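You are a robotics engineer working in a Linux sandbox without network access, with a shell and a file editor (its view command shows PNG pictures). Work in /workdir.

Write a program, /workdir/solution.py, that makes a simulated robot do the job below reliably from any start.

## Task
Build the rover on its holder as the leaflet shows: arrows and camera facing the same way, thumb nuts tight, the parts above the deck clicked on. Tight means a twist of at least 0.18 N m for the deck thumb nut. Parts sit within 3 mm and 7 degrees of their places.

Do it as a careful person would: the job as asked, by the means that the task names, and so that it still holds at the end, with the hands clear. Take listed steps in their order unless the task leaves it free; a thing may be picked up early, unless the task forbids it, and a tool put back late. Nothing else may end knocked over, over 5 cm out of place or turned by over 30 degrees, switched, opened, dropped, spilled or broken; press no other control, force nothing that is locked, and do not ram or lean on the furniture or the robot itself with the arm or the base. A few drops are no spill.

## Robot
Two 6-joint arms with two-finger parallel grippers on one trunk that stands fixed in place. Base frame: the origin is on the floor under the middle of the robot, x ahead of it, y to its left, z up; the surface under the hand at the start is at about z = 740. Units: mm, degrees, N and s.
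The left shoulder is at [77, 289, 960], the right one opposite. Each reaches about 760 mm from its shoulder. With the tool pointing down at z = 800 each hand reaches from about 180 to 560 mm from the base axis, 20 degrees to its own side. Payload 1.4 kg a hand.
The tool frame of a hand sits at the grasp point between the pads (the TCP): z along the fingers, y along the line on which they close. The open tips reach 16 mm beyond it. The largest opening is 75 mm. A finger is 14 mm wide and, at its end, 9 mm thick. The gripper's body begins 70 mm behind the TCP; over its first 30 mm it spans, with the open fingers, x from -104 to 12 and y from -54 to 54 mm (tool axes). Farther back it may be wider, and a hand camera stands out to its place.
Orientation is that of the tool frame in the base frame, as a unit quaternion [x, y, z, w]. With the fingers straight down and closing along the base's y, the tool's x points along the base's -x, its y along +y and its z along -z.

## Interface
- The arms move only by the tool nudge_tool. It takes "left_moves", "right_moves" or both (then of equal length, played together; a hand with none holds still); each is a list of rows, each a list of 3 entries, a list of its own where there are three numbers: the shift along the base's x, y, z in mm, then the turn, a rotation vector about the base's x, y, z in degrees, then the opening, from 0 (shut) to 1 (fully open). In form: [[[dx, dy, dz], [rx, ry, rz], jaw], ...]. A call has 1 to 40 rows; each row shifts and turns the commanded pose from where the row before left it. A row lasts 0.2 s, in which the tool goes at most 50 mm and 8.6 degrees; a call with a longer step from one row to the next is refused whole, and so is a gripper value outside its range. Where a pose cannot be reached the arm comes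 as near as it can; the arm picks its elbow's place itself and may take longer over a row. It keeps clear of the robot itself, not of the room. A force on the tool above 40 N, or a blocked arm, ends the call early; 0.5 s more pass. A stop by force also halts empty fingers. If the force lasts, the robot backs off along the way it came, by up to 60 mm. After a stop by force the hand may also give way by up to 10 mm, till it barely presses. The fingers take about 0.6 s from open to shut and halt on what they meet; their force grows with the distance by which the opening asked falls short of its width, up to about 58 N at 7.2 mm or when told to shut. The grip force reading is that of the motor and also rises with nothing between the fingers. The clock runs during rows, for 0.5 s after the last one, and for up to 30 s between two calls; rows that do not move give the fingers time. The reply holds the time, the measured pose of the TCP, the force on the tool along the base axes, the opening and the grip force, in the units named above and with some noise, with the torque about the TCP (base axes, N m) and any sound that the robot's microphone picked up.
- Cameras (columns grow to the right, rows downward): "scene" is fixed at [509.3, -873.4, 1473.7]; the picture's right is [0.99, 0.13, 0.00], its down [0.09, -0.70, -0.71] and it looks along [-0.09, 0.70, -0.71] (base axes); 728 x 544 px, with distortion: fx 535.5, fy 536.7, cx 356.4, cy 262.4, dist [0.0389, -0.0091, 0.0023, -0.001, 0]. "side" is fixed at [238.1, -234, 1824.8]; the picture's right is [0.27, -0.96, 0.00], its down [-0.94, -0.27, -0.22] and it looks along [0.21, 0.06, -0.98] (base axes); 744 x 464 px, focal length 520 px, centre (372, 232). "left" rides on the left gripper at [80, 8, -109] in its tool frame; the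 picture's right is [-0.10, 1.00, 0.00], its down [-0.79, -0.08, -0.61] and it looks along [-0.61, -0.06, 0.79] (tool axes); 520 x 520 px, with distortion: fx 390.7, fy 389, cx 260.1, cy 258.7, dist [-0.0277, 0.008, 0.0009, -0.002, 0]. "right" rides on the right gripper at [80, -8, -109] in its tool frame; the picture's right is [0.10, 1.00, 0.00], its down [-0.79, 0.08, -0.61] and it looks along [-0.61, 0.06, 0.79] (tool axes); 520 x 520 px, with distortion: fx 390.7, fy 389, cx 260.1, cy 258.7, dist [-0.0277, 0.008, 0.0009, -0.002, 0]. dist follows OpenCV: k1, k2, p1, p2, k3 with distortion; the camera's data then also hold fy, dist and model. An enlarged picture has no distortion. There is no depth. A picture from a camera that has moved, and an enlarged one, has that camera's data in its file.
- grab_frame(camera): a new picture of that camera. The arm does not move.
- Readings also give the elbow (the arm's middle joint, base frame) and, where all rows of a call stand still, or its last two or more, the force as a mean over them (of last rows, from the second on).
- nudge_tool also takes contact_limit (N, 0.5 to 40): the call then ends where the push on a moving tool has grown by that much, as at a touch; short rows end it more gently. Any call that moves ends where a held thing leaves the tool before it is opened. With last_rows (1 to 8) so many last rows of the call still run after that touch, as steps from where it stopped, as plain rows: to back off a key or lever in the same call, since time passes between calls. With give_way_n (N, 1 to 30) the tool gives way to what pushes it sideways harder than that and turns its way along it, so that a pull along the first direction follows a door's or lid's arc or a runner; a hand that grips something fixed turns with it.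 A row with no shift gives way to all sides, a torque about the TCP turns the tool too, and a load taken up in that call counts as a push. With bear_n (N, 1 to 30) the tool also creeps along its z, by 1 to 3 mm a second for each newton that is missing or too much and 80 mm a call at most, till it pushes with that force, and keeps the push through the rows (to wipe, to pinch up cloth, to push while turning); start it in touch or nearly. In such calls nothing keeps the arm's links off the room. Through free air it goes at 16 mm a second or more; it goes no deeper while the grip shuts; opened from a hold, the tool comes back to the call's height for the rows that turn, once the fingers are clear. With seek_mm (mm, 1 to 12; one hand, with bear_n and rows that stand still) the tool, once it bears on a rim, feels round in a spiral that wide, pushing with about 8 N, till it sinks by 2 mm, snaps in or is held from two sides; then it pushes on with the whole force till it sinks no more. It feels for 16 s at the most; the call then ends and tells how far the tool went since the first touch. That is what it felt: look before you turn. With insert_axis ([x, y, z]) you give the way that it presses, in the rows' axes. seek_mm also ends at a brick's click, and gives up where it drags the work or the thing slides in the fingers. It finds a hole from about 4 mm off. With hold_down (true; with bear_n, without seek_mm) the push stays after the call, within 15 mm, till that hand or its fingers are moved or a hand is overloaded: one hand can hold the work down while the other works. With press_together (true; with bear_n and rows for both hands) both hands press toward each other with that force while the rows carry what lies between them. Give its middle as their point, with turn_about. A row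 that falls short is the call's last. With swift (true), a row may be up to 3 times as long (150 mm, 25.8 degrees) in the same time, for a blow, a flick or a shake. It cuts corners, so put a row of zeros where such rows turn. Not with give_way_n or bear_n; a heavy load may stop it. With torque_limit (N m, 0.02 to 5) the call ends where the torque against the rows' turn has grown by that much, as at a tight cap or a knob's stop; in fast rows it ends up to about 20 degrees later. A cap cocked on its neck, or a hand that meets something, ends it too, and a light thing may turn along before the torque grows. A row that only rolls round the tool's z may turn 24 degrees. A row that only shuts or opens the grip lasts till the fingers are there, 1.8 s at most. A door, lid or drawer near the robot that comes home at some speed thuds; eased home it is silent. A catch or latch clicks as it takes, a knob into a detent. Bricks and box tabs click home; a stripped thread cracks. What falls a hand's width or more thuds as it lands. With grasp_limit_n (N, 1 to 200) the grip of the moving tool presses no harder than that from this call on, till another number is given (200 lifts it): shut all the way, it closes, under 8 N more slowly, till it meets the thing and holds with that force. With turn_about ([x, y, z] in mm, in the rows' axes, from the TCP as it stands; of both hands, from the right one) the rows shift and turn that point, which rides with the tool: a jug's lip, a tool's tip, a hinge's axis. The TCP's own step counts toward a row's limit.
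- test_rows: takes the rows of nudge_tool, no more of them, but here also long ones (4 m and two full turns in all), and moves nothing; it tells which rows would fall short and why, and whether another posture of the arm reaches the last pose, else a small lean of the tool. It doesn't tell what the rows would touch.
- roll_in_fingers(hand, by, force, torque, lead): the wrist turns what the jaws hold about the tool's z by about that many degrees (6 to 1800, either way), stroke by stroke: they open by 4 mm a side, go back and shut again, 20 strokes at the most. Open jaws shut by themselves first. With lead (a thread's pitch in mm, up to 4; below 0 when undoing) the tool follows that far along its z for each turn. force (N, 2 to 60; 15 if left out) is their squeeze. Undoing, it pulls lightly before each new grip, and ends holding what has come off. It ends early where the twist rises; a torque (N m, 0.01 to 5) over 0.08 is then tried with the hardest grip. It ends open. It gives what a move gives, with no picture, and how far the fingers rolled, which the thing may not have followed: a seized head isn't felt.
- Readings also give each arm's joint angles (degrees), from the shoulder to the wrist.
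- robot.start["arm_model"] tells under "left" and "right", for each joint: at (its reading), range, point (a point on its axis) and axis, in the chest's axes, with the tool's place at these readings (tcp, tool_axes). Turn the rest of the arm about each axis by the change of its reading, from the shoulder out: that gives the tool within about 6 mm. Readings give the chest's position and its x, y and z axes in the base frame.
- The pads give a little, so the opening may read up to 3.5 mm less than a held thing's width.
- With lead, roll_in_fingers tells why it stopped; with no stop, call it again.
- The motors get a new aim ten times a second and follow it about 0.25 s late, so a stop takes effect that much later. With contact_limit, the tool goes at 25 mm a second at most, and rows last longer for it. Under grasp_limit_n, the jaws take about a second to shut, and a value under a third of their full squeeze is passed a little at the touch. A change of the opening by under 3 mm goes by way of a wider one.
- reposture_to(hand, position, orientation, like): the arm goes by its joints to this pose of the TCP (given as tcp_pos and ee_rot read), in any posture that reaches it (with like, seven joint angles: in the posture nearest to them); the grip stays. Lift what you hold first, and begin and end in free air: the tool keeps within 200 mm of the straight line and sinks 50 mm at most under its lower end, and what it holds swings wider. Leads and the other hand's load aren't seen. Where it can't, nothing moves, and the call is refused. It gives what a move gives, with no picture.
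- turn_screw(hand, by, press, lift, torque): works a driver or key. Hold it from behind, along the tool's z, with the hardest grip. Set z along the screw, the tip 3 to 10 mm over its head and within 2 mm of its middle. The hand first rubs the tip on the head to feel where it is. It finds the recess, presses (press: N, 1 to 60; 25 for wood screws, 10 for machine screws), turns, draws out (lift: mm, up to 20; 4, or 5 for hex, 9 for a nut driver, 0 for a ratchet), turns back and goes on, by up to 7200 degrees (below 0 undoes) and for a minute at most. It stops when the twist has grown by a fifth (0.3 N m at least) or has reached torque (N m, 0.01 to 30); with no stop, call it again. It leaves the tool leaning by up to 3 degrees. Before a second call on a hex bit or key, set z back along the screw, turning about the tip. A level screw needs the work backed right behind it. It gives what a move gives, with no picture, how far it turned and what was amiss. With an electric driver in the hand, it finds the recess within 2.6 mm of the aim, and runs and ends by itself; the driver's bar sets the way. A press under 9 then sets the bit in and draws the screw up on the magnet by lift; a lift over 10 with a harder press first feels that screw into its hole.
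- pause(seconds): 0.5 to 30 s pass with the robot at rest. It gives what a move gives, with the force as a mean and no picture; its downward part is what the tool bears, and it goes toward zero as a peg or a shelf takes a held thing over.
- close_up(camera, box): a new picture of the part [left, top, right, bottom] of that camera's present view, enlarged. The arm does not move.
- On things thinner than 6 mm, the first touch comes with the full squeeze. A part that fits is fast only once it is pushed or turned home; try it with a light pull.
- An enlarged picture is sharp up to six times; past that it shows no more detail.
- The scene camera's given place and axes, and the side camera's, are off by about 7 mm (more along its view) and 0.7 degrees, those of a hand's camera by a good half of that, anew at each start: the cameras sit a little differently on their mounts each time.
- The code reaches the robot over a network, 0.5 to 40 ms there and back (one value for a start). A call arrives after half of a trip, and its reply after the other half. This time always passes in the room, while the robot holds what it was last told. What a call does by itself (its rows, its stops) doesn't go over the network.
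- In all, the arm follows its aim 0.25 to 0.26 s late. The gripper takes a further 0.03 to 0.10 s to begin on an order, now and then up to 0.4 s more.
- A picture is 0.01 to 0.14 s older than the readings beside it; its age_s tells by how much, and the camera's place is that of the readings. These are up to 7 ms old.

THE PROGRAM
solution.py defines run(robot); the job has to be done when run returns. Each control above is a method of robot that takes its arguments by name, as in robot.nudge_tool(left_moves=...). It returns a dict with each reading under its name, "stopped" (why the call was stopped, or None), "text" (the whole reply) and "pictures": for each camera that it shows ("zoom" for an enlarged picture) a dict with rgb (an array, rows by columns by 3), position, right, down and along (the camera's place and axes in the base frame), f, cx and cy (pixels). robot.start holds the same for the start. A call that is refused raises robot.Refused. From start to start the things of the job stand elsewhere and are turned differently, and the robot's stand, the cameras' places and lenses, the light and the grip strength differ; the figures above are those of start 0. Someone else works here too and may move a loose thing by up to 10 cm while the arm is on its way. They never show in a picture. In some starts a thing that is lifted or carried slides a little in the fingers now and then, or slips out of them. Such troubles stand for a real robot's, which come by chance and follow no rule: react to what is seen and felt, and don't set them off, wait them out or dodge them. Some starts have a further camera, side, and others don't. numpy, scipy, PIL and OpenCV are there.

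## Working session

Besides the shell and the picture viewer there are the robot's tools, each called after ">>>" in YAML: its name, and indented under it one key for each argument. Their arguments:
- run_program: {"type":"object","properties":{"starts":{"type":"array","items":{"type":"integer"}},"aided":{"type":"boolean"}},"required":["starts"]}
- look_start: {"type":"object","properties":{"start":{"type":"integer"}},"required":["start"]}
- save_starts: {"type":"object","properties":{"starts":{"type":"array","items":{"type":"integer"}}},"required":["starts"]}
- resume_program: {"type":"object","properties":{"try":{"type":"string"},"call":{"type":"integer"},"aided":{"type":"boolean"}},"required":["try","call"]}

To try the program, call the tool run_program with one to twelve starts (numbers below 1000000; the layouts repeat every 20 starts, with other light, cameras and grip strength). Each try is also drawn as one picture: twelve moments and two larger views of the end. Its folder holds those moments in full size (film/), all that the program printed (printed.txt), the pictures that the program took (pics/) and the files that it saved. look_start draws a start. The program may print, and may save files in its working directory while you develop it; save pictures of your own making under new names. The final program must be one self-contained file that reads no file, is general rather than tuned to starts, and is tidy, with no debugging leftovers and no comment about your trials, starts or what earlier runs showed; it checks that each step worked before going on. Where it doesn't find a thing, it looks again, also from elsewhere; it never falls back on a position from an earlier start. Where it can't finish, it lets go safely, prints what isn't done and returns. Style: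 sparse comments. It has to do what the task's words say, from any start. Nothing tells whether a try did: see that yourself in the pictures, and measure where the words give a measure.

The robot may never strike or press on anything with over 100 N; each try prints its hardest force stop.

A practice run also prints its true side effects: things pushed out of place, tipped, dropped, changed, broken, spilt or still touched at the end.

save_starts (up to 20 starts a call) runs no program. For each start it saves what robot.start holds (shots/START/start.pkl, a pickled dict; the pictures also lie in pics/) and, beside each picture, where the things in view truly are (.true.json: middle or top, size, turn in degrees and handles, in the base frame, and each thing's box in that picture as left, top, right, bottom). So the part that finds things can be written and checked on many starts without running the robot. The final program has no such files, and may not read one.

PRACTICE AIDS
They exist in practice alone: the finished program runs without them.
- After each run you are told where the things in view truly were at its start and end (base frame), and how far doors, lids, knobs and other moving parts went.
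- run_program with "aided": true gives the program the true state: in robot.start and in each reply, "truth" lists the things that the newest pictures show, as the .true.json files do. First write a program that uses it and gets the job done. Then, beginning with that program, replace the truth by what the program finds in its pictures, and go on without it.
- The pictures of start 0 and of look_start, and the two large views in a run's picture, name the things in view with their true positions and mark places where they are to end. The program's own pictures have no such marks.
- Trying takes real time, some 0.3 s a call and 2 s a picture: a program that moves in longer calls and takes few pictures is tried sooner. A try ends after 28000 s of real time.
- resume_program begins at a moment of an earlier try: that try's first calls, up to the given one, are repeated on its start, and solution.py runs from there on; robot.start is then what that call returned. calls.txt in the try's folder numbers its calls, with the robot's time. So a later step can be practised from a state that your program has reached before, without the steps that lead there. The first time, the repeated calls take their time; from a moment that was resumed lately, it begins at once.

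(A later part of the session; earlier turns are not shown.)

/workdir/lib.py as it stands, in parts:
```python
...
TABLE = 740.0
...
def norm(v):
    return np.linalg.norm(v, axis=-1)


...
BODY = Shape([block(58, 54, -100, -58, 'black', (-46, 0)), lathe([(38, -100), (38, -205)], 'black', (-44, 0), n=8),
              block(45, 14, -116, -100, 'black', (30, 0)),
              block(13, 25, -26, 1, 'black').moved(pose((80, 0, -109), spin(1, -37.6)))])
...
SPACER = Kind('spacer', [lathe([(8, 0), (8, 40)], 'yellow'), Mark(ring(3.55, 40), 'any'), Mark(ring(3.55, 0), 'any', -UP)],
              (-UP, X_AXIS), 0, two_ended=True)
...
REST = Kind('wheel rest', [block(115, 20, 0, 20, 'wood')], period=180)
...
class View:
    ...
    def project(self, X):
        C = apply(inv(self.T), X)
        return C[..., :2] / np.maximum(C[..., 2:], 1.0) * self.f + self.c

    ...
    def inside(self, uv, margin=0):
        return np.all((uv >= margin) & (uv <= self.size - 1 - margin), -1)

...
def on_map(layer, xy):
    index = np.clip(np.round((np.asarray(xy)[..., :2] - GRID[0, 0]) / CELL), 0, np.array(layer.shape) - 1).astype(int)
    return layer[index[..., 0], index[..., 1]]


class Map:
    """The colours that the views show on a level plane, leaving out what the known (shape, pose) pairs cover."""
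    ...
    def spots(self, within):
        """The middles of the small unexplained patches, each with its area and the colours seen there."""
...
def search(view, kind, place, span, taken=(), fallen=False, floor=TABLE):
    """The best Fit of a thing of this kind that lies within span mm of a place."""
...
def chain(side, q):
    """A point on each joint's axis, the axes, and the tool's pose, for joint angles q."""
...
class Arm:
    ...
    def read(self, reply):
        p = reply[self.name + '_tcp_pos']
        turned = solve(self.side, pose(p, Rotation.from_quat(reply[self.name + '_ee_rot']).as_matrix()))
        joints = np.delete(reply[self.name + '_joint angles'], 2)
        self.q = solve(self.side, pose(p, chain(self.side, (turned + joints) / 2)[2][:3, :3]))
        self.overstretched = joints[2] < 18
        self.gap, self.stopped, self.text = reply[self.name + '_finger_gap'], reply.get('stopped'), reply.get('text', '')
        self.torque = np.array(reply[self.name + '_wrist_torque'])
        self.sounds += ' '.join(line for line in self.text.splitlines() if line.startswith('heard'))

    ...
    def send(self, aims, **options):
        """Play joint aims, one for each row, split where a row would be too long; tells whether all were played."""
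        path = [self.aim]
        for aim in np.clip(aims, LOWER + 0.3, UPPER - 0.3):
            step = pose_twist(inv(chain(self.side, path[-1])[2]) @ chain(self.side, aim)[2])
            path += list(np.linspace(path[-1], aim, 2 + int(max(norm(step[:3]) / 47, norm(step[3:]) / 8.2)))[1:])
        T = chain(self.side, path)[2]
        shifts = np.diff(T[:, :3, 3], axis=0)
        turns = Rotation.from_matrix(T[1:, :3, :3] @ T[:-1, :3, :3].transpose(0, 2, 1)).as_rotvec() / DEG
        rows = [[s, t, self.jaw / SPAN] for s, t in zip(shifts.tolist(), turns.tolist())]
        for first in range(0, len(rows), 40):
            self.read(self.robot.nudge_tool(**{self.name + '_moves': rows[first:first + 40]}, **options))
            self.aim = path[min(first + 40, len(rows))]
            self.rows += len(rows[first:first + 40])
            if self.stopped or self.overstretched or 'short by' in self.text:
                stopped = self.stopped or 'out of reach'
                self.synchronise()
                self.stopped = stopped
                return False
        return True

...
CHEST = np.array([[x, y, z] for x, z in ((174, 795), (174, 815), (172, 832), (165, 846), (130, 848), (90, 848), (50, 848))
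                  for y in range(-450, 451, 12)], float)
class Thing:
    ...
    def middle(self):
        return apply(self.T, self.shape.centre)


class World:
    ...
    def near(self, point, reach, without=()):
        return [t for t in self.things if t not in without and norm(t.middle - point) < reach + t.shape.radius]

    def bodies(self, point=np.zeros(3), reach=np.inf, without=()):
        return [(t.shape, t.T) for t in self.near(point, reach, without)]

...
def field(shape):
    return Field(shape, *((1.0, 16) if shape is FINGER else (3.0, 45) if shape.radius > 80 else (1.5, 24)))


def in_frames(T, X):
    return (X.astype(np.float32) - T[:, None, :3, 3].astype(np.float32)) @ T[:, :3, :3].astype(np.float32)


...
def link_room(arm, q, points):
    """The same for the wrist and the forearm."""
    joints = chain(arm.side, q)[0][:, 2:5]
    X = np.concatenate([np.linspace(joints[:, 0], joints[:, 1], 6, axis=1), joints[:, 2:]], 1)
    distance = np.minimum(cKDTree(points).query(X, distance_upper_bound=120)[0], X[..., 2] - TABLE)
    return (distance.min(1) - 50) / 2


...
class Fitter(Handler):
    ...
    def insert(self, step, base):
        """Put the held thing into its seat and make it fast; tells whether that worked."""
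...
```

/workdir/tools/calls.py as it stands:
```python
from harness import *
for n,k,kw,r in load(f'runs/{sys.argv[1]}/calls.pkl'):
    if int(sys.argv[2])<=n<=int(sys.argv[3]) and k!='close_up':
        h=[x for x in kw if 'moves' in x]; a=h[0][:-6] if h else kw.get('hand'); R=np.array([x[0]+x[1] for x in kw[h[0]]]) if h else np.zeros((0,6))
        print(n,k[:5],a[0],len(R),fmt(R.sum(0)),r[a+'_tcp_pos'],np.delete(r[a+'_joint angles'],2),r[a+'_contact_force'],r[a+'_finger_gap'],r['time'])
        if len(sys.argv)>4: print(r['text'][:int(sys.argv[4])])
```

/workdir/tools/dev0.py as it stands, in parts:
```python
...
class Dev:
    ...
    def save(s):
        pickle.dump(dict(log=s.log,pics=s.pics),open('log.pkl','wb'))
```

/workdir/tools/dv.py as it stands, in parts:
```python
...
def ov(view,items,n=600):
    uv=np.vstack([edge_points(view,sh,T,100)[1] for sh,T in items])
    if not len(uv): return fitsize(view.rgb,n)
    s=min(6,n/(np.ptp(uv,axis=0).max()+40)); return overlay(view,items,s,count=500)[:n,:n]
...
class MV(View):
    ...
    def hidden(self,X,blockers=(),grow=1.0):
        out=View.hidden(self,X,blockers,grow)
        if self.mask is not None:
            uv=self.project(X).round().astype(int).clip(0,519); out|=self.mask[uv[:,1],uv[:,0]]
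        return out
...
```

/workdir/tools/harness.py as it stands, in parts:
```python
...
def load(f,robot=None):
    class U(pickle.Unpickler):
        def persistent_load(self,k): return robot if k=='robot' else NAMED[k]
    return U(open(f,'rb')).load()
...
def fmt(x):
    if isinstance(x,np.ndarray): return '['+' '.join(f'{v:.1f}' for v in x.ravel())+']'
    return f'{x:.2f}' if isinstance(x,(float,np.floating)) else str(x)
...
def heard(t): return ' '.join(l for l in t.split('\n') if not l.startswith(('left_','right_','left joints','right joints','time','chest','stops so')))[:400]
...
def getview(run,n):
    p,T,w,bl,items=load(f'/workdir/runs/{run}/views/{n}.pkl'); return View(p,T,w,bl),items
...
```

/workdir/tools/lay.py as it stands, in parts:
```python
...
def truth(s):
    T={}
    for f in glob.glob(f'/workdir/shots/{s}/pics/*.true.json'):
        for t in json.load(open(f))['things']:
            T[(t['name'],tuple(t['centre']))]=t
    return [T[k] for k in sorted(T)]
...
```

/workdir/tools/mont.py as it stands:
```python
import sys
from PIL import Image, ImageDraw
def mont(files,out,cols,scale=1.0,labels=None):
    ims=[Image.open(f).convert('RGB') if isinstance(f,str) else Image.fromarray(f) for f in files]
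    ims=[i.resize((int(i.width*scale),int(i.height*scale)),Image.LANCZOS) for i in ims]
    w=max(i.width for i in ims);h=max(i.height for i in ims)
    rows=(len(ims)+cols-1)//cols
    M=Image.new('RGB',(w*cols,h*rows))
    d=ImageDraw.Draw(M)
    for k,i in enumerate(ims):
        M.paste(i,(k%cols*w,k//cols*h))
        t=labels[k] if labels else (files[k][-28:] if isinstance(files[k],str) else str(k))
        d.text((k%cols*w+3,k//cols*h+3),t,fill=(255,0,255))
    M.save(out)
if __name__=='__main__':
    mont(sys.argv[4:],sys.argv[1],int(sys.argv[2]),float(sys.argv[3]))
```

```bash
cd /workdir && cat > dev/t.py <<'E'
from harness import *
import glob,re
for d in sorted(glob.glob('runs/03[3-6]*')):
    if not os.path.exists(d+'/calls.pkl'): continue
    for n,k,kw,r in load(d+'/calls.pkl'):
        t=r['text']
        if k=='nudge_tool' and ('short by' in t or 'blocked' in t):
            a=[x for x in kw if 'moves' in x][0][:-6]; side=1 if a=='right' else -1; q=np.delete(r[a+'_joint angles'],2); P,_,T=chain(side,q)
            X=in_frames(T[None],CHEST); arm=type('A',(),dict(side=side))
            why=re.search(r'\(row \d+: (.*?)\)$|\((arm near.*?)\)',heard(t).split('; the comm')[0]); 
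            print(d[5:],n,a[0],fmt(q),fmt(T[:3,3]),'z',fmt(T[:3,2]),'x',fmt(T[:3,0]),'body %.0f link %.0f'%(field(BODY)(X).min(),link_room(arm,q[None],CHEST)[0]*2),(why.group(0) if why else '')[8:40].replace('the arm would meet the ',''))
E
./py dev/t.py | awk '!s[$1 $4 $5 $6]++' | head -40
```

```text
033_start12 221 r [42.7 80.5 16.4 63.0 92.1 92.6] [486.9 145.4 807.4] z [0.3 0.2 -0.9] x [-0.6 0.8 -0.0] body 42 link 174 the arm can't take that pose fro
033_start12 337 l [27.3 83.1 2.8 81.6 72.1 -61.1] [545.9 33.0 826.2] z [0.0 -0.4 -0.9] x [0.0 0.9 -0.4] body 42 link 202 joint 3 at its end (1 is at the 
033_start12 342 l [27.0 81.0 2.5 78.3 72.9 -58.9] [563.8 28.8 849.8] z [0.1 -0.4 -0.9] x [0.0 0.9 -0.4] body 42 link 211 joint 3 at its end (1 is at the 
033_start12 344 l [26.5 79.4 2.7 75.1 73.6 -56.7] [579.4 28.0 867.5] z [0.2 -0.4 -0.9] x [-0.0 0.9 -0.4] body 42 link 219 joint 3 at its end (1 is at the 
033_start12 346 l [25.2 78.0 2.4 70.0 72.8 -54.3] [603.5 27.7 890.6] z [0.3 -0.5 -0.8] x [-0.0 0.9 -0.5] body 42 link 225 joint 3 at its end (1 is at the 
033_start12 348 l [25.2 77.4 2.8 67.6 74.3 -52.3] [612.3 27.4 898.1] z [0.3 -0.5 -0.8] x [-0.0 0.9 -0.5] body 42 link 228 joint 3 at its end (1 is at the 
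033_start12 350 l [24.6 77.0 2.4 64.8 75.6 -49.1] [625.4 31.1 909.2] z [0.4 -0.5 -0.8] x [-0.1 0.8 -0.5] body 42 link 229 joint 3 at its end (1 is at the 
033_start12 352 l [23.9 75.9 3.7 61.7 74.9 -47.8] [635.8 31.9 919.4] z [0.4 -0.5 -0.8] x [-0.1 0.8 -0.6] body 42 link 234 joint 3 at its end (1 is at the 
033_start12 354 l [23.7 74.9 2.8 59.2 76.0 -46.0] [646.9 32.0 941.3] z [0.5 -0.5 -0.7] x [-0.1 0.8 -0.6] body 42 link 239 joint 3 at its end (1 is at the 
033_start12 356 l [23.0 74.5 4.2 55.8 77.1 -43.1] [658.5 37.5 944.3] z [0.6 -0.5 -0.7] x [-0.1 0.8 -0.6] body 42 link 241 joint 3 at its end (1 is at the 
033_start12 358 l [22.4 74.0 3.6 54.3 76.3 -42.4] [665.3 39.1 957.8] z [0.6 -0.5 -0.6] x [-0.1 0.7 -0.7] body 42 link 243 joint 3 at its end (1 is at the 
033_start12 360 l [22.3 73.1 2.7 51.3 78.2 -39.1] [675.6 40.1 981.6] z [0.6 -0.5 -0.6] x [-0.1 0.7 -0.7] body 42 link 247 joint 3 at its end (1 is at the 
033_start12 362 l [21.6 72.6 2.9 48.3 79.3 -36.0] [686.1 46.3 994.1] z [0.7 -0.5 -0.5] x [-0.1 0.7 -0.7] body 42 link 249 joint 3 at its end (1 is at the 
033_start12 364 l [20.4 71.7 4.0 46.0 77.6 -35.5] [693.8 52.8 1004.0] z [0.7 -0.5 -0.5] x [-0.1 0.6 -0.8] body 42 link 253 joint 3 at its end (1 is at the 
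033_start12 366 l [20.3 71.9 4.9 43.3 79.5 -32.6] [701.3 55.3 1003.1] z [0.7 -0.5 -0.5] x [-0.1 0.6 -0.8] body 42 link 252 joint 3 at its end (1 is at the 
033_start12 368 l [19.6 71.8 3.6 42.2 80.4 -29.9] [707.2 63.1 1016.6] z [0.8 -0.5 -0.5] x [-0.1 0.6 -0.8] body 42 link 252 joint 3 at its end (1 is at the 
033_start12 370 l [18.4 72.9 3.1 40.6 78.6 -30.1] [715.2 70.2 1013.0] z [0.8 -0.5 -0.4] x [-0.1 0.6 -0.8] body 42 link 248 joint 3 at its end (1 is at the 
033_start12 372 l [18.4 72.1 2.3 39.9 79.6 -28.2] [716.5 71.6 1030.2] z [0.8 -0.5 -0.4] x [-0.1 0.5 -0.8] body 42 link 251 joint 3 at its end (1 is at the 
033_start12 374 l [18.1 70.9 2.5 38.5 80.7 -26.1] [719.3 76.3 1047.3] z [0.8 -0.4 -0.4] x [-0.1 0.5 -0.9] body 42 link 256 joint 3 at its end (1 is at the 
033_start12 376 l [17.1 69.6 2.5 37.1 79.0 -26.7] [722.4 83.3 1068.1] z [0.8 -0.5 -0.3] x [-0.1 0.5 -0.9] body 42 link 262 joint 3 at its end (1 is at the 
033_start12 378 l [17.1 68.5 2.6 35.3 80.4 -24.6] [724.2 85.6 1086.5] z [0.9 -0.4 -0.3] x [-0.1 0.4 -0.9] body 42 link 267 joint 3 at its end (1 is at the 
033_start12 380 l [16.9 68.0 2.8 34.1 81.3 -22.4] [726.1 88.7 1094.9] z [0.9 -0.4 -0.3] x [-0.1 0.4 -0.9] body 42 link 269 joint 3 at its end (1 is at the 
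033_start12 382 l [15.8 67.1 3.5 33.1 79.0 -23.5] [728.2 95.9 1104.5] z [0.9 -0.4 -0.2] x [-0.0 0.4 -0.9] body 42 link 273 joint 3 at its end (1 is at the 
033_start12 384 l [16.0 65.8 3.3 30.5 81.1 -20.5] [728.7 97.3 1130.9] z [0.9 -0.4 -0.2] x [-0.0 0.4 -0.9] body 42 link 278 joint 3 at its end (1 is at the 
033_start12 386 l [15.5 66.6 2.0 29.4 82.6 -17.8] [733.3 104.9 1135.1] z [0.9 -0.4 -0.1] x [-0.0 0.3 -0.9] body 42 link 275 joint 3 at its end (1 is at the 
033_start12 388 l [15.0 66.4 2.9 28.4 81.1 -19.0] [735.7 107.0 1135.0] z [0.9 -0.4 -0.1] x [0.0 0.3 -0.9] body 42 link 276 joint 3 at its end (1 is at the 
033_start2 574 r [3.9 78.4 19.0 78.3 88.9 -55.0] [583.2 -297.3 798.9] z [0.1 0.0 -1.0] x [-0.5 -0.9 -0.1] body 42 link 177 the arm can't take that pose fro
036_start124 1084 r [-37.0 -5.8 148.4 31.2 105.2 61.6] [212.3 -422.6 819.0] z [-0.1 -0.3 -1.0] x [0.2 0.9 -0.3] body 28 link 201 robot's b
036_start124 1088 r [-37.9 -7.8 147.1 35.3 105.5 61.3] [206.6 -423.3 829.5] z [-0.1 -0.3 -1.0] x [0.2 0.9 -0.3] body 37 link 211 r the robot's body)
036_start124 1090 r [-37.9 -7.9 147.0 35.6 105.5 61.3] [206.3 -423.1 830.2] z [-0.1 -0.3 -1.0] x [0.2 0.9 -0.3] body 40 link 212 robot's b
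036_start124 1092 r [-37.7 -3.7 143.9 37.6 102.0 43.8] [202.3 -416.0 829.6] z [-0.1 -0.2 -1.0] x [-0.2 1.0 -0.2] body 42 link 210 robot's b
036_start124 1272 l [64.4 30.9 90.2 52.6 77.1 -88.9] [247.8 -78.5 866.9] z [-0.2 -0.2 -1.0] x [0.9 0.4 -0.2] body 42 link 248  robot's 
036_start124 1280 l [64.3 30.3 91.2 51.7 77.1 -88.7] [248.0 -77.4 866.8] z [-0.2 -0.2 -1.0] x [0.9 0.4 -0.2] body 42 link 248  robot's 
036_start124 1291 r [3.9 11.0 143.4 42.7 58.9 59.9] [203.0 -171.5 842.6] z [-0.3 0.5 -0.8] x [-0.4 0.7 0.6] body 32 link 163  robot's 
036_start124 1293 r [4.3 4.3 140.3 53.0 57.7 46.5] [193.0 -173.9 879.2] z [-0.3 0.5 -0.8] x [-0.6 0.6 0.6] body 42 link 198 robot's b
036_start124 1295 r [4.2 4.3 140.3 53.0 57.6 46.4] [193.2 -173.9 879.4] z [-0.3 0.5 -0.8] x [-0.6 0.6 0.6] body 42 link 198 robot's b
036_start124 1299 l [77.8 45.1 64.1 55.7 83.3 -76.2] [190.6 -195.1 884.0] z [-0.1 -0.3 -1.0] x [0.9 0.4 -0.2] body 42 link 261  robot's 
036_start124 1313 r [78.7 -30.4 141.3 73.1 101.2 106.1] [76.8 -169.0 910.8] z [0.2 -0.1 -1.0] x [-0.9 0.4 -0.2] body 42 link 293  robot's 
036_start124 1355 r [61.1 -39.9 146.9 54.2 107.7 -16.4] [180.4 -210.9 918.3] z [0.4 0.1 -0.9] x [-0.2 -0.9 -0.2] body 42 link 288 robot's b
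```

```bash
cd /workdir && python3 -c "
from PIL import Image
a=Image.open('runs/036_start124/pics/000_scene.png').convert('RGB'); b=Image.open('runs/036_start136/pics/000_scene.png').convert('RGB')
c=Image.new('RGB',(a.width+b.width,max(a.height,b.height))); c.paste(a,(0,0)); c.paste(b,(a.width,0)); c.save('v/b.png')"; cat > dev/t.py <<'E'
from harness import *
import glob
n=sorted(int(f.split('ck')[1][:-4]) for f in glob.glob('runs/036_start136/ck*.pkl'))[0]
job=load(f'runs/036_start136/ck{n}.pkl'); w=job.world
print(n,[(t.kind.name,t.middle.round().tolist()) for t in w.things]); print([(d[0].round().tolist(),d[1]) for d in w.doubts])
print(on_map(w.open_table,[645,263]),on_map(w.fixtures,[645,263]))
im=np.dstack([w.fixtures*255,np.clip(w.open_table*4,0,255),0*w.fixtures]).astype('u1')
cv2.circle(im,(int((263+880)/3),int((645-120)/3)),4,(0,0,255),-1)
cv2.imwrite('v/a.png',cv2.resize(im[::-1,::-1,::-1],None,fx=2,fy=2))
E
./py dev/t.py; python3 -c "
from PIL import Image
a=Image.open('/workdir/v/b.png'); b=Image.open('/workdir/v/a.png'); c=Image.new('RGB',(a.width,a.height+b.height)); c.paste(a,(0,0)); c.paste(b,(0,a.height)); c.save('/workdir/v/a.png')"
```

```text
69 [('chassis', [457.0, -156.0, 794.0]), ('deck', [432.0, -442.0, 756.0]), ('wheel rest', [653.0, 136.0, 750.0]), ('wheel drive', [630.0, -120.0, 763.0]), ('wheel drive', [452.0, 229.0, 762.0]), ('wheel drive', [628.0, 25.0, 770.0]), ('battery', [529.0, 17.0, 752.0]), ('mast', [720.0, -424.0, 787.0]), ('driver board', [630.0, -258.0, 749.0]), ('camera', [475.0, -704.0, 763.0]), ('stop button', [663.0, -503.0, 755.0]), ('thumb nut', [463.0, 60.0, 746.0]), ('thumb nut', [439.0, 146.0, 747.0]), ('thumb nut', [594.0, 315.0, 746.0]), ('spacer', [389.0, 27.0, 759.0]), ('spacer', [372.0, 141.0, 760.0])]
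[([651.0, 458.0], np.float64(7533.0)), ([349.0, 455.0], np.float64(2286.0)), ([414.0, -75.0], np.float64(630.0)), ([809.0, -427.0], np.float64(594.0)), ([834.0, -399.0], np.float64(486.0)), ([752.0, 290.0], np.float64(306.0)), ([500.0, -55.0], np.float64(225.0)), ([527.0, -71.0], np.float64(162.0)), ([699.0, -53.0], np.float64(144.0))]
125.31959144523253 False
```

View /workdir/v/a.png

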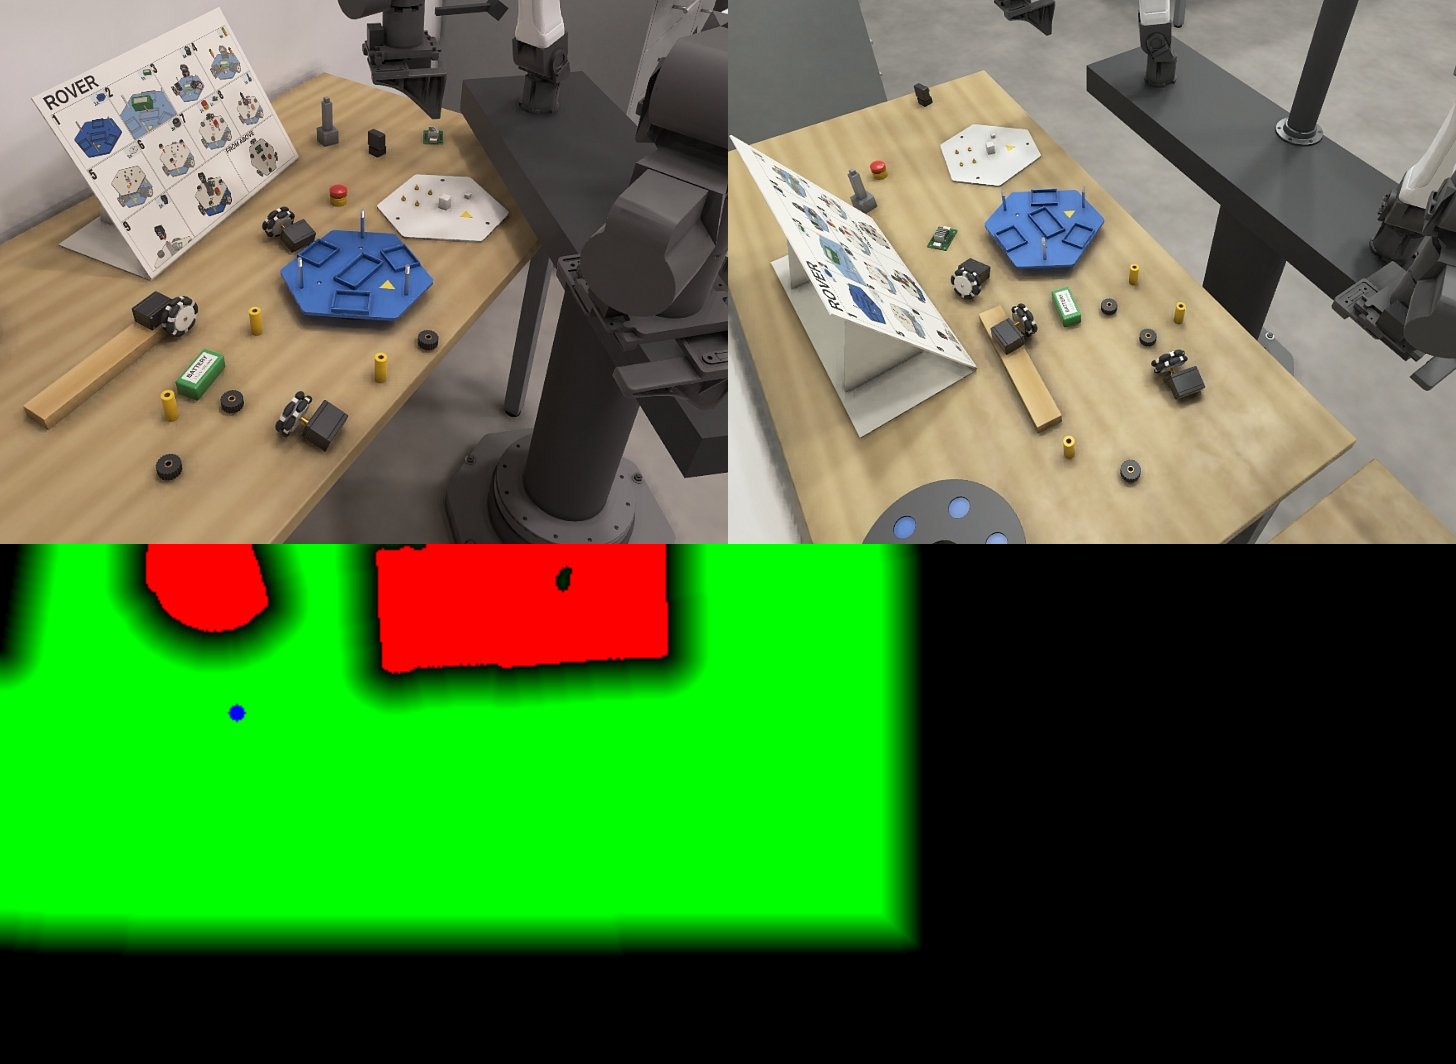

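```bash
cd /workdir && cat > dev/t.py <<'E'
from harness import *
import glob
from dv import mont,ov
job=load(f'runs/036_start136/ck69.pkl'); w=job.world; P=np.array([645,263,755.]); ims=[]
rest=[t for t in w.things if t.kind is REST][0]
for n in sorted(int(os.path.basename(f)[:-4]) for f in glob.glob('runs/036_start136/views/*')):
    if n>150: break
    v,it=getview('036_start136',n)
    if v.inside(v.project(P),20) and not v.hidden(P[None])[0]:
        m=Map([v],w.bodies(),TABLE+12); sp=[(s[0].round(),s[1],round(s[2]['yellow'],2)) for s in m.spots(w.open_table>12) if norm(s[0]-P[:2])<60]
        f=search(v,SPACER,P[:2],20,w.bodies(P,110)); print(n,sp,f.T[:3,3],f.found,f.match,f.seen)
        im=ov(v,[(rest.shape,rest.T)],390); ims+=[im]
mont(ims[:4],'v/a.png',4)
E
./py dev/t.py; python3 -c "
import sys; sys.path.insert(0,'tools'); import lay
print([ (k,v) for k,v in lay.truth(16).items() if 'rest' in k or 'spacer' in k])" | cut -c1-900
```

```text
82 [] [647.13 244.46 739.26] 0.92603236 0.9884643742466747 0.8741780958905907
125 [] [649.53 243.28 739.63] 0.8777121 0.9993853334198597 0.7048457980651912Traceback (most recent call last):
  File "<string>", line 3, in <module>
    print([ (k,v) for k,v in lay.truth(16).items() if 'rest' in k or 'spacer' in k])
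                             ^^^^^^^^^^^^^^^^^^^
AttributeError: 'list' object has no attribute 'items'
```

View /workdir/v/a.png

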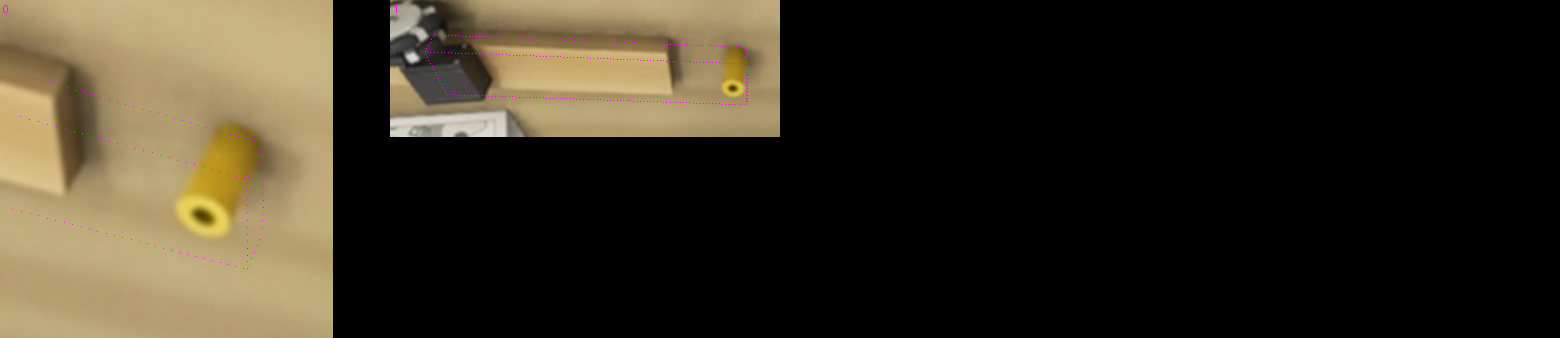

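```bash
cd /workdir && for s in 120 122 124 125 128 134 135; do python3 tools/digest.py 036_start$s | grep -E " (button|board|mast|camera) [lr] s[0-9]" | sed "s/<the [a-z]* tool went since th[e]*>//g; s/<heard: pop>/P/g; s/^/$s /" | cut -c1-140; done;  p(){ awk -v a=$2 -v b=$3 '$1>=a && $1<=b' runs/036_start$1/say.txt | cut -c1-130; echo; }; p 124 1205 1233 | grep -v refit | tail -22
```

```text
120 967 t1957 button r s0 c0.9 8/8:gg C-2 hvvvvvvvvvvvvvvvv*h!p0
120 1003 t2023 board r s0 c0.4 0/0:gg C-2 hv*h!p-0
120 1023 t2054 mast r s0 c0.7 8/8:ggg C-1 hvrrrrvv*h!p0
120 1067 t2130 camera r s0 c0.2 8/8:gggg C-1 hv*h!p-0 I
122 839 t1774 button r s0 c0.4 0/0:gg C-2 hvvvvvvvvvvvvvvvvv*h!p0
122 875 t1840 board r s0 c0.4 0/0:gg C-1 hvr*h!p0
122 928 t1915 mast r s0 c0.0 0/0:gg C-1 hvv*h!p1
122 948 t1947 camera r s0 c2.5 30/30:ggg C1 hhv
122 968 t1983 camera r s0 c0.1 8/8:ggg C-1 hv*h!p-0 I
124 1049 t1992 button r s0 c0.4 0/0:gg C-2 hvvvvvvvvvvv*h!p0
124 1080 t2047 board r s0 c1.3 15/15:<right hand out of reach, app>g
124 1087 t2059 board r s0 c2.0 16/15:<stopped in row 5 (right hand>
124 1101 t2080 board r s0 c1.0 16/15:ggg C-1 hvh!p5vhvrh!p13vhvh!p6vhvrh!p6vhvh!p9vhv
124 1177 t2190 board r s0 c1.7 15/15:gggg C-2 hvr*rh!p0
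124 1201 t2221 mast r s0 c0.6 15/15:gg C-1 hvv*h!Pvhvvvh!p1
124 1249 t2297 camera l s0 c0.7 15/15:gg C-1 hv*h!p6vh<left hand out of reach, appr>mmmh<left hand out of reach, appr>v
124 1284 t2349 camera l s0 c1.5 15/15: LOST ?
124 1412 t2688 mast l s0 c0.2 0/0:
124 1501 t2870 mast l s0 c0.2 0/0:<heard: thud, thud, thud>ggg C-1 mmmhvrrv*h!Pp8vhvv*h!p1mmm I
125 798 t1814 button r s0 c0.7 8/8:gg C-1 hvvvvvvvvvvvvvvvvvvhvvvvvvvv*h!p1
125 847 t1900 board r s0 c1.0 7/8:ggg C-1 hvSvhv*h!p0
125 876 t1960 mast r s0 c1.3 23/22:gggg C-1 hvSvhvSvhvSvhvSvhvSvhv
125 926 t2108 mast r s0 c0.0 0/0:gg C-1 hvSvhvSvhvSvhvSvhvSvhv
125 971 t2251 mast r s0 c0.1 8/8:gg C-1 hvSvhvSvhvSvhvSvhvSvhv
125 1016 t2391 mast r s0 c0.1 0/0:ggg C-1 hvSvhvSvhvSvhvSvhvSvhv
125 1063 t2534 mast r s0 c0.2 0/0:gg C-1 hvSvhvv*h!p-0
125 1089 t2584 camera r s0 c1.2 8/8:gg C1 hv*h!Pp9vhv*h!Pp8vhv*h!Pp10vhv*h!Pp8vhv*h!Pp9vhv
125 1153 t2680 camera r s0 c0.8 8/8:gg C1 hv*h!Pp3 I
128 829 t1803 button r s0 c0.5 1/0:gg C-2 hvvvvvvvvvvv*h!p0
128 858 t1854 board r s0 c0.4 0/0:gg C-1 hvrrr*h!Pp9vhv*h!p0
128 890 t1902 mast r s0 c1.2 23/22:gggg C-1 hvrrrrrrv*h!p1
128 940 t1981 camera r s0 c0.2 8/8:gg C-1 hv*h!Pp8vhv*vh!Pp8vh*vh!p0 I
134 801 t1842 button r s0 c1.5 15/15:gggg C-1 hvvvvvvvvvvv*h!p0
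134 834 t1894 board r s0 c0.5 1/0:gg C-1 hvrrr*h!Pp6vh*vh!Pp8vh*vh!p-0P
134 894 t1982 mast r s0 c0.0 0/0:gg C-1 hvrv*h!p-0P
134 946 t2065 camera r s0 c0.0 0/0:gg C-1 h*vrrrvh!p11vhvrrrrrrvhv*h!p-0 I
135 725 t1708 button r s0 c2.1 23/22:gg C-1 hvvvvvvvvvvvvvvvvvvhvSvhvSvhvSvhvSvhv
135 786 t1876 button r s0 c0.4 0/0:ggg C-1 hvvvvvvvvvvvvvvvvvvhvvvvvv*h!p1
135 835 t1963 board r s0 c0.5 0/0:gg C-2 hv*h!Pp8vhv*h!Pp8vhv*h!Pp8vhv*h!Pp8vhv*h!Pp8vhv
135 897 t2052 board r s0 c0.4 0/0:gg C-1 hv*h!p0
135 916 t2081 mast r s0 c0.2 9/8:ggg C-1 hvSvhvv*h!p0
135 945 t2136 camera r s0 c0.8 8/8:gg C1 hv*h!Pp8vh*vh!Pp8vhv*h!Pp8vhv*h!Pp8vhv*h!Pp8vhv
135 1007 t2230 camera r s0 c0.5 0/0:gg C1 hv*h!Pp7vhv*h!Pp7vhvSvhv*Sh!Pp8vh*vh!Pp7vhv
135 1066 t2338 camera r s0 c0.0 0/0:gg C-1 hv*h!p-0P I
1208 at grasp [0.4 0.1 -1.5 -0.5 -0.4 -1.0] 0.84 0.92
1209 closed -0.60
1212 hold [3.4 -0.3 -3.0 -0.2 -3.3 -0.4] 0.73 0.90 0.94
1212 base [0.1 -0.6 2.2 -0.2 -0.0 0.2] 0.69 0.50
1213    at [-2.6 2.3 14.2 0.2 -0.3 0.1]
1214    at [-0.3 0.0 0.7 0.2 -0.2 0.1]
1215 nudge_tool TEXT heard: snap
1216 hold [-0.2 -0.2 -3.2 -0.0 1.6 -0.7] 0.71 0.86 0.90
1216 base [0.4 -0.2 1.0 -0.2 -0.0 0.1] 0.82 0.48
1216 seated [-1.3 1.9 -0.4 -0.0 4.5 0.4]
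1218 nudge_tool TEXT heard: pop
1218    at [1.0 0.5 43.7 -0.6 0.2 -0.1]
1221 hold [0.2 -0.1 -2.7 -0.0 0.7 -0.4] 0.70 0.89 0.91
1221 base [0.2 -1.0 2.1 -0.1 -0.0 0.2] 0.75 0.47
1222    at [-2.5 1.5 14.5 0.5 -0.2 -0.1]
1223    at [-0.6 0.8 4.6 -0.3 -0.1 0.2]
1224    at [-0.5 0.7 3.7 0.0 -0.2 0.1]
1228 hold [2.1 -0.2 -3.5 -0.1 -1.9 -0.7] 0.66 0.89 0.90
1228 base [-0.9 0.8 -0.7 -0.1 0.3 0.3] 0.80 0.47
1228 seated [0.5 1.9 0.3 0.0 -3.2 0.3]
1230 pull 1.15 
```

```bash
cd /workdir && cat tools/ed.py tools/build.sh py dev/fake.py dev/worlds.py; for s in 134 135; do grep -B3 -A1 "heard: pop" runs/036_start$s/say.txt | tail -5 | cut -c1-100; done; ./py tools/calls.py 036_start134 938 946
```

```text
import re
def sub(f,a,b,n=1):
    s=open(f).read(); assert a in s,(f,a[:60]); open(f,'w').write(s.replace(a,b) if n==0 else s.replace(a,b,n))
def between(f,a,b,new):
    s=open(f).read(); i=s.index(a); j=s.index(b,i) if b else len(s); open(f,'w').write(s[:i]+new+s[j:])
#!/bin/bash
cd /workdir; cat src/*.py > lib.py
#!/bin/bash
cd /workdir; tools/build.sh; OMP_NUM_THREADS=1 OPENBLAS_NUM_THREADS=1 PYTHONPATH=$PYTHONPATH:/workdir/tools:/workdir exec python3 "$@"
# offline: planning part of make_room for all layouts
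from harness import *
sys.path.insert(0,'dev'); from worlds import world
class R: t=0
for s in map(int,sys.argv[1:]):
    b=world(s); w=b.world; out=[]; t0=time.time(); lib.say=lambda *a,**k:None
    for a in b.arms: a.robot=R
    def take(m): b.move=m; out.append(f'{m.thing.kind.name[-6:]}>{m.arm.name[0]}{m.cost:.1f}'); return True
    def put(planned=True): b.move.thing.T=b.move.goal
    def drag(th):
        r=best_drag(w,b.arms,th,b.chassis.T); out.append(f'{th.kind.name[-6:]} drag {r[3][:2].round() if r else "**NONE**"}')
        if r: th.T=shifted(th.T,r[3])
        return bool(r)
    b.take,b.put_down,b.drag=take,put,drag; b.hunt=lambda *a,**k:False
    for st in STEPS[1:]: b.make_room(st)
    out.append(f'| {time.time()-t0:.0f}s |'); n=0
    try:
      for st in STEPS:
        for i in range(12):
            seats=b.open_seats(st)
            if not seats: break
            m,k=choose(w,b.arms,st,w.loose(st.kind),seats,b.chassis.T)
            if m is None: b.free(w.loose(st.kind)); continue
            n+=1; m.thing.T=m.goal
            if m.cost>4.4: out.append(f'{st.kind.name[-6:]} c{m.cost:.1f}')
            if k is not None: m.thing.T=seats[k]; m.thing.loose=False; b.fitted[st.kind,k]=m.thing
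        else: out.append('**LOOP**'); break
    except Unfinished as e: out.append(f'**{e}**')
    print(s,n,f'{time.time()-t0:.0f}s','; '.join(out),flush=True)
from harness import *
from dv import KIND,true_pose,mont
from lay import truth
sys.path.insert(0,'dev'); from stock import frame,draw,CH
import glob
def world(s):
    own=True
    if os.path.exists(f'/tmp/w{s}.pkl'): b=load(f'/tmp/w{s}.pkl')
    elif os.path.exists(f'runs/033_start{s}/ck56.pkl'): b=load(f'runs/033_start{s}/ck56.pkl')
    else: b=load('/tmp/w1.pkl'); own=False
    w=b.world; b.__class__=Job; b.fitted={}; b.held=None
    c=CH.get(s%20,(450,-130,-90))
    if not own:
        F=frame(1,b); w.things=[b.chassis]; w.furniture=CHEST; w.doubts=[]; b.chassis.T=F@flat(c[0],c[1],768,c[2])@flat(0,4,0)
        w.open_table=CELL*distance_transform_edt((GRID[...,0]>175)&(GRID[...,0]<850)&(GRID[...,1]>-700)&(GRID[...,1]<480))
    elif abs(wrap(yaw_of(b.chassis.T)-c[2]))>20: b.chassis.T=b.chassis.T@flat(0,0,0,round(wrap(c[2]-yaw_of(b.chassis.T))/60)*60)
    F=frame(s,b); b.chassis.T[2,3]=CHASSIS_TOP
    for th in list(w.things):
        if th.loose and not [t for t in truth(s) if KIND.get(t['name']) is th.kind and norm(apply(F,t['centre'])-th.middle)<18]: w.things.remove(th)
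    for t in truth(s):
        k=KIND.get(t['name'])
        if k in PINCHES and not [th for th in w.things if th.kind is k and norm(apply(F,t['centre'])-th.middle)<18]: w.things.append(Thing(k,F@true_pose(t)))
    for th in w.things:
        th.failures=[]; th.misses=0
        if th.loose and th.kind is not DRIVE or th.kind is REST: th.T[2,3]+=TABLE-apply(th.T,th.shape.points)[:,2].min()
    return b
if __name__=='__main__':
    ims=[]
    for s in range(20):
        b=world(s); ims.append(cv2.resize(draw(b)[20:,40:-40],None,fx=.6,fy=.6,interpolation=cv2.INTER_AREA))
        print(s,[(t.kind.name[-6:],'far',int(norm(t.middle[:2]-SHOULDERS).min()),int(t.middle[1])) for t in b.world.things if t.loose and norm(t.middle[:2]-SHOULDERS).min()>675],
          [(t.kind.name[-6:],'near',int(norm(t.middle[:2]-b.chassis.T[:2,3]))) for t in b.world.things if t.loose and norm(t.middle[:2]-b.chassis.T[:2,3])<150])
    mont(ims,'v/a.png',4,labels=[str(s) for s in range(20)])
910 base [2.2 -0.3 1.4 0.3 -0.1 -0.2] 0.87 0.63
910 seated [-0.7 -2.0 -0.2 0.0 0.2 0.4]
912 pull -0.31 heard: snap
913 nudge_tool TEXT heard: pop
916 == camera [687.8 -464.3 762.6] right seat None 2.93 45.31 45.00 2021.60 False
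1080 base [-0.1 -1.1 0.3 0.0 -0.0 0.1] 0.82 0.72
1080 seated [0.1 -0.2 -2.3 0.2 -0.3 -0.3]
1082 pull -0.47 heard: snap
1083 nudge_tool TEXT heard: pop
1088 base [-0.1 0.7 2.6 0.2 0.1 0.1] 0.78 0.78
938 nudge r 1 [0.0 0.0 0.0 0.0 0.0 0.0] [677.6, -490.8, 782.3] [-12.9  74.2  40.   25.2 113.4  26.9] [4.5, -1.4, -0.1] 33.0 2050.4
939 nudge r 6 [1.7 -4.1 50.6 0.1 -0.7 0.3] [680.1, -492.3, 827.7] [-13.   71.6  35.3  31.9 113.4  26.9] [5.7, -1.7, -1.0] 33.0 2052.2
940 repos r 0 [0.0 0.0 0.0 0.0 0.0 0.0] [680.9, -492.2, 831.3] [-13.   71.1  35.5  31.8 113.4  26.9] [0.6, 0.4, -1.5] 33.0 2052.9
941 nudge r 23 [-152.8 153.7 -33.7 18.8 8.7 114.9] [528.4, -337.0, 804.9] [-15.1  46.7  84.1  40.7  45.3 -79.8] [2.4, -0.8, -1.5] 33.0 2058.1
943 nudge r 10 [-10.3 1.1 -62.0 -0.6 4.6 -1.0] [529.2, -337.5, 775.7] [-15.1  50.2  85.1  36.2  45.3 -79.3] [-0.5, -0.9, 4.1] 33.0 2060.9
944 nudge r 2 [9.2 0.0 22.7 0.2 -2.3 0.5] [529.7, -337.0, 777.1] [-15.1  50.   85.1  36.2  45.2 -79.3] [-0.1, -0.4, 1.9] 33.0 2061.9
945 nudge r 1 [0.0 0.0 0.0 0.0 0.0 0.0] [529.7, -337.1, 777.2] [-15.1  50.   85.1  36.3  45.2 -79.3] [-0.5, -0.2, -0.1] 51.0 2062.8
946 nudge r 8 [6.6 -1.3 55.5 -0.4 -1.9 -0.0] [530.6, -336.6, 817.1] [-15.   45.9  82.6  43.   45.2 -79.2] [-0.1, 0.3, -1.8] 51.0 2065.0
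```

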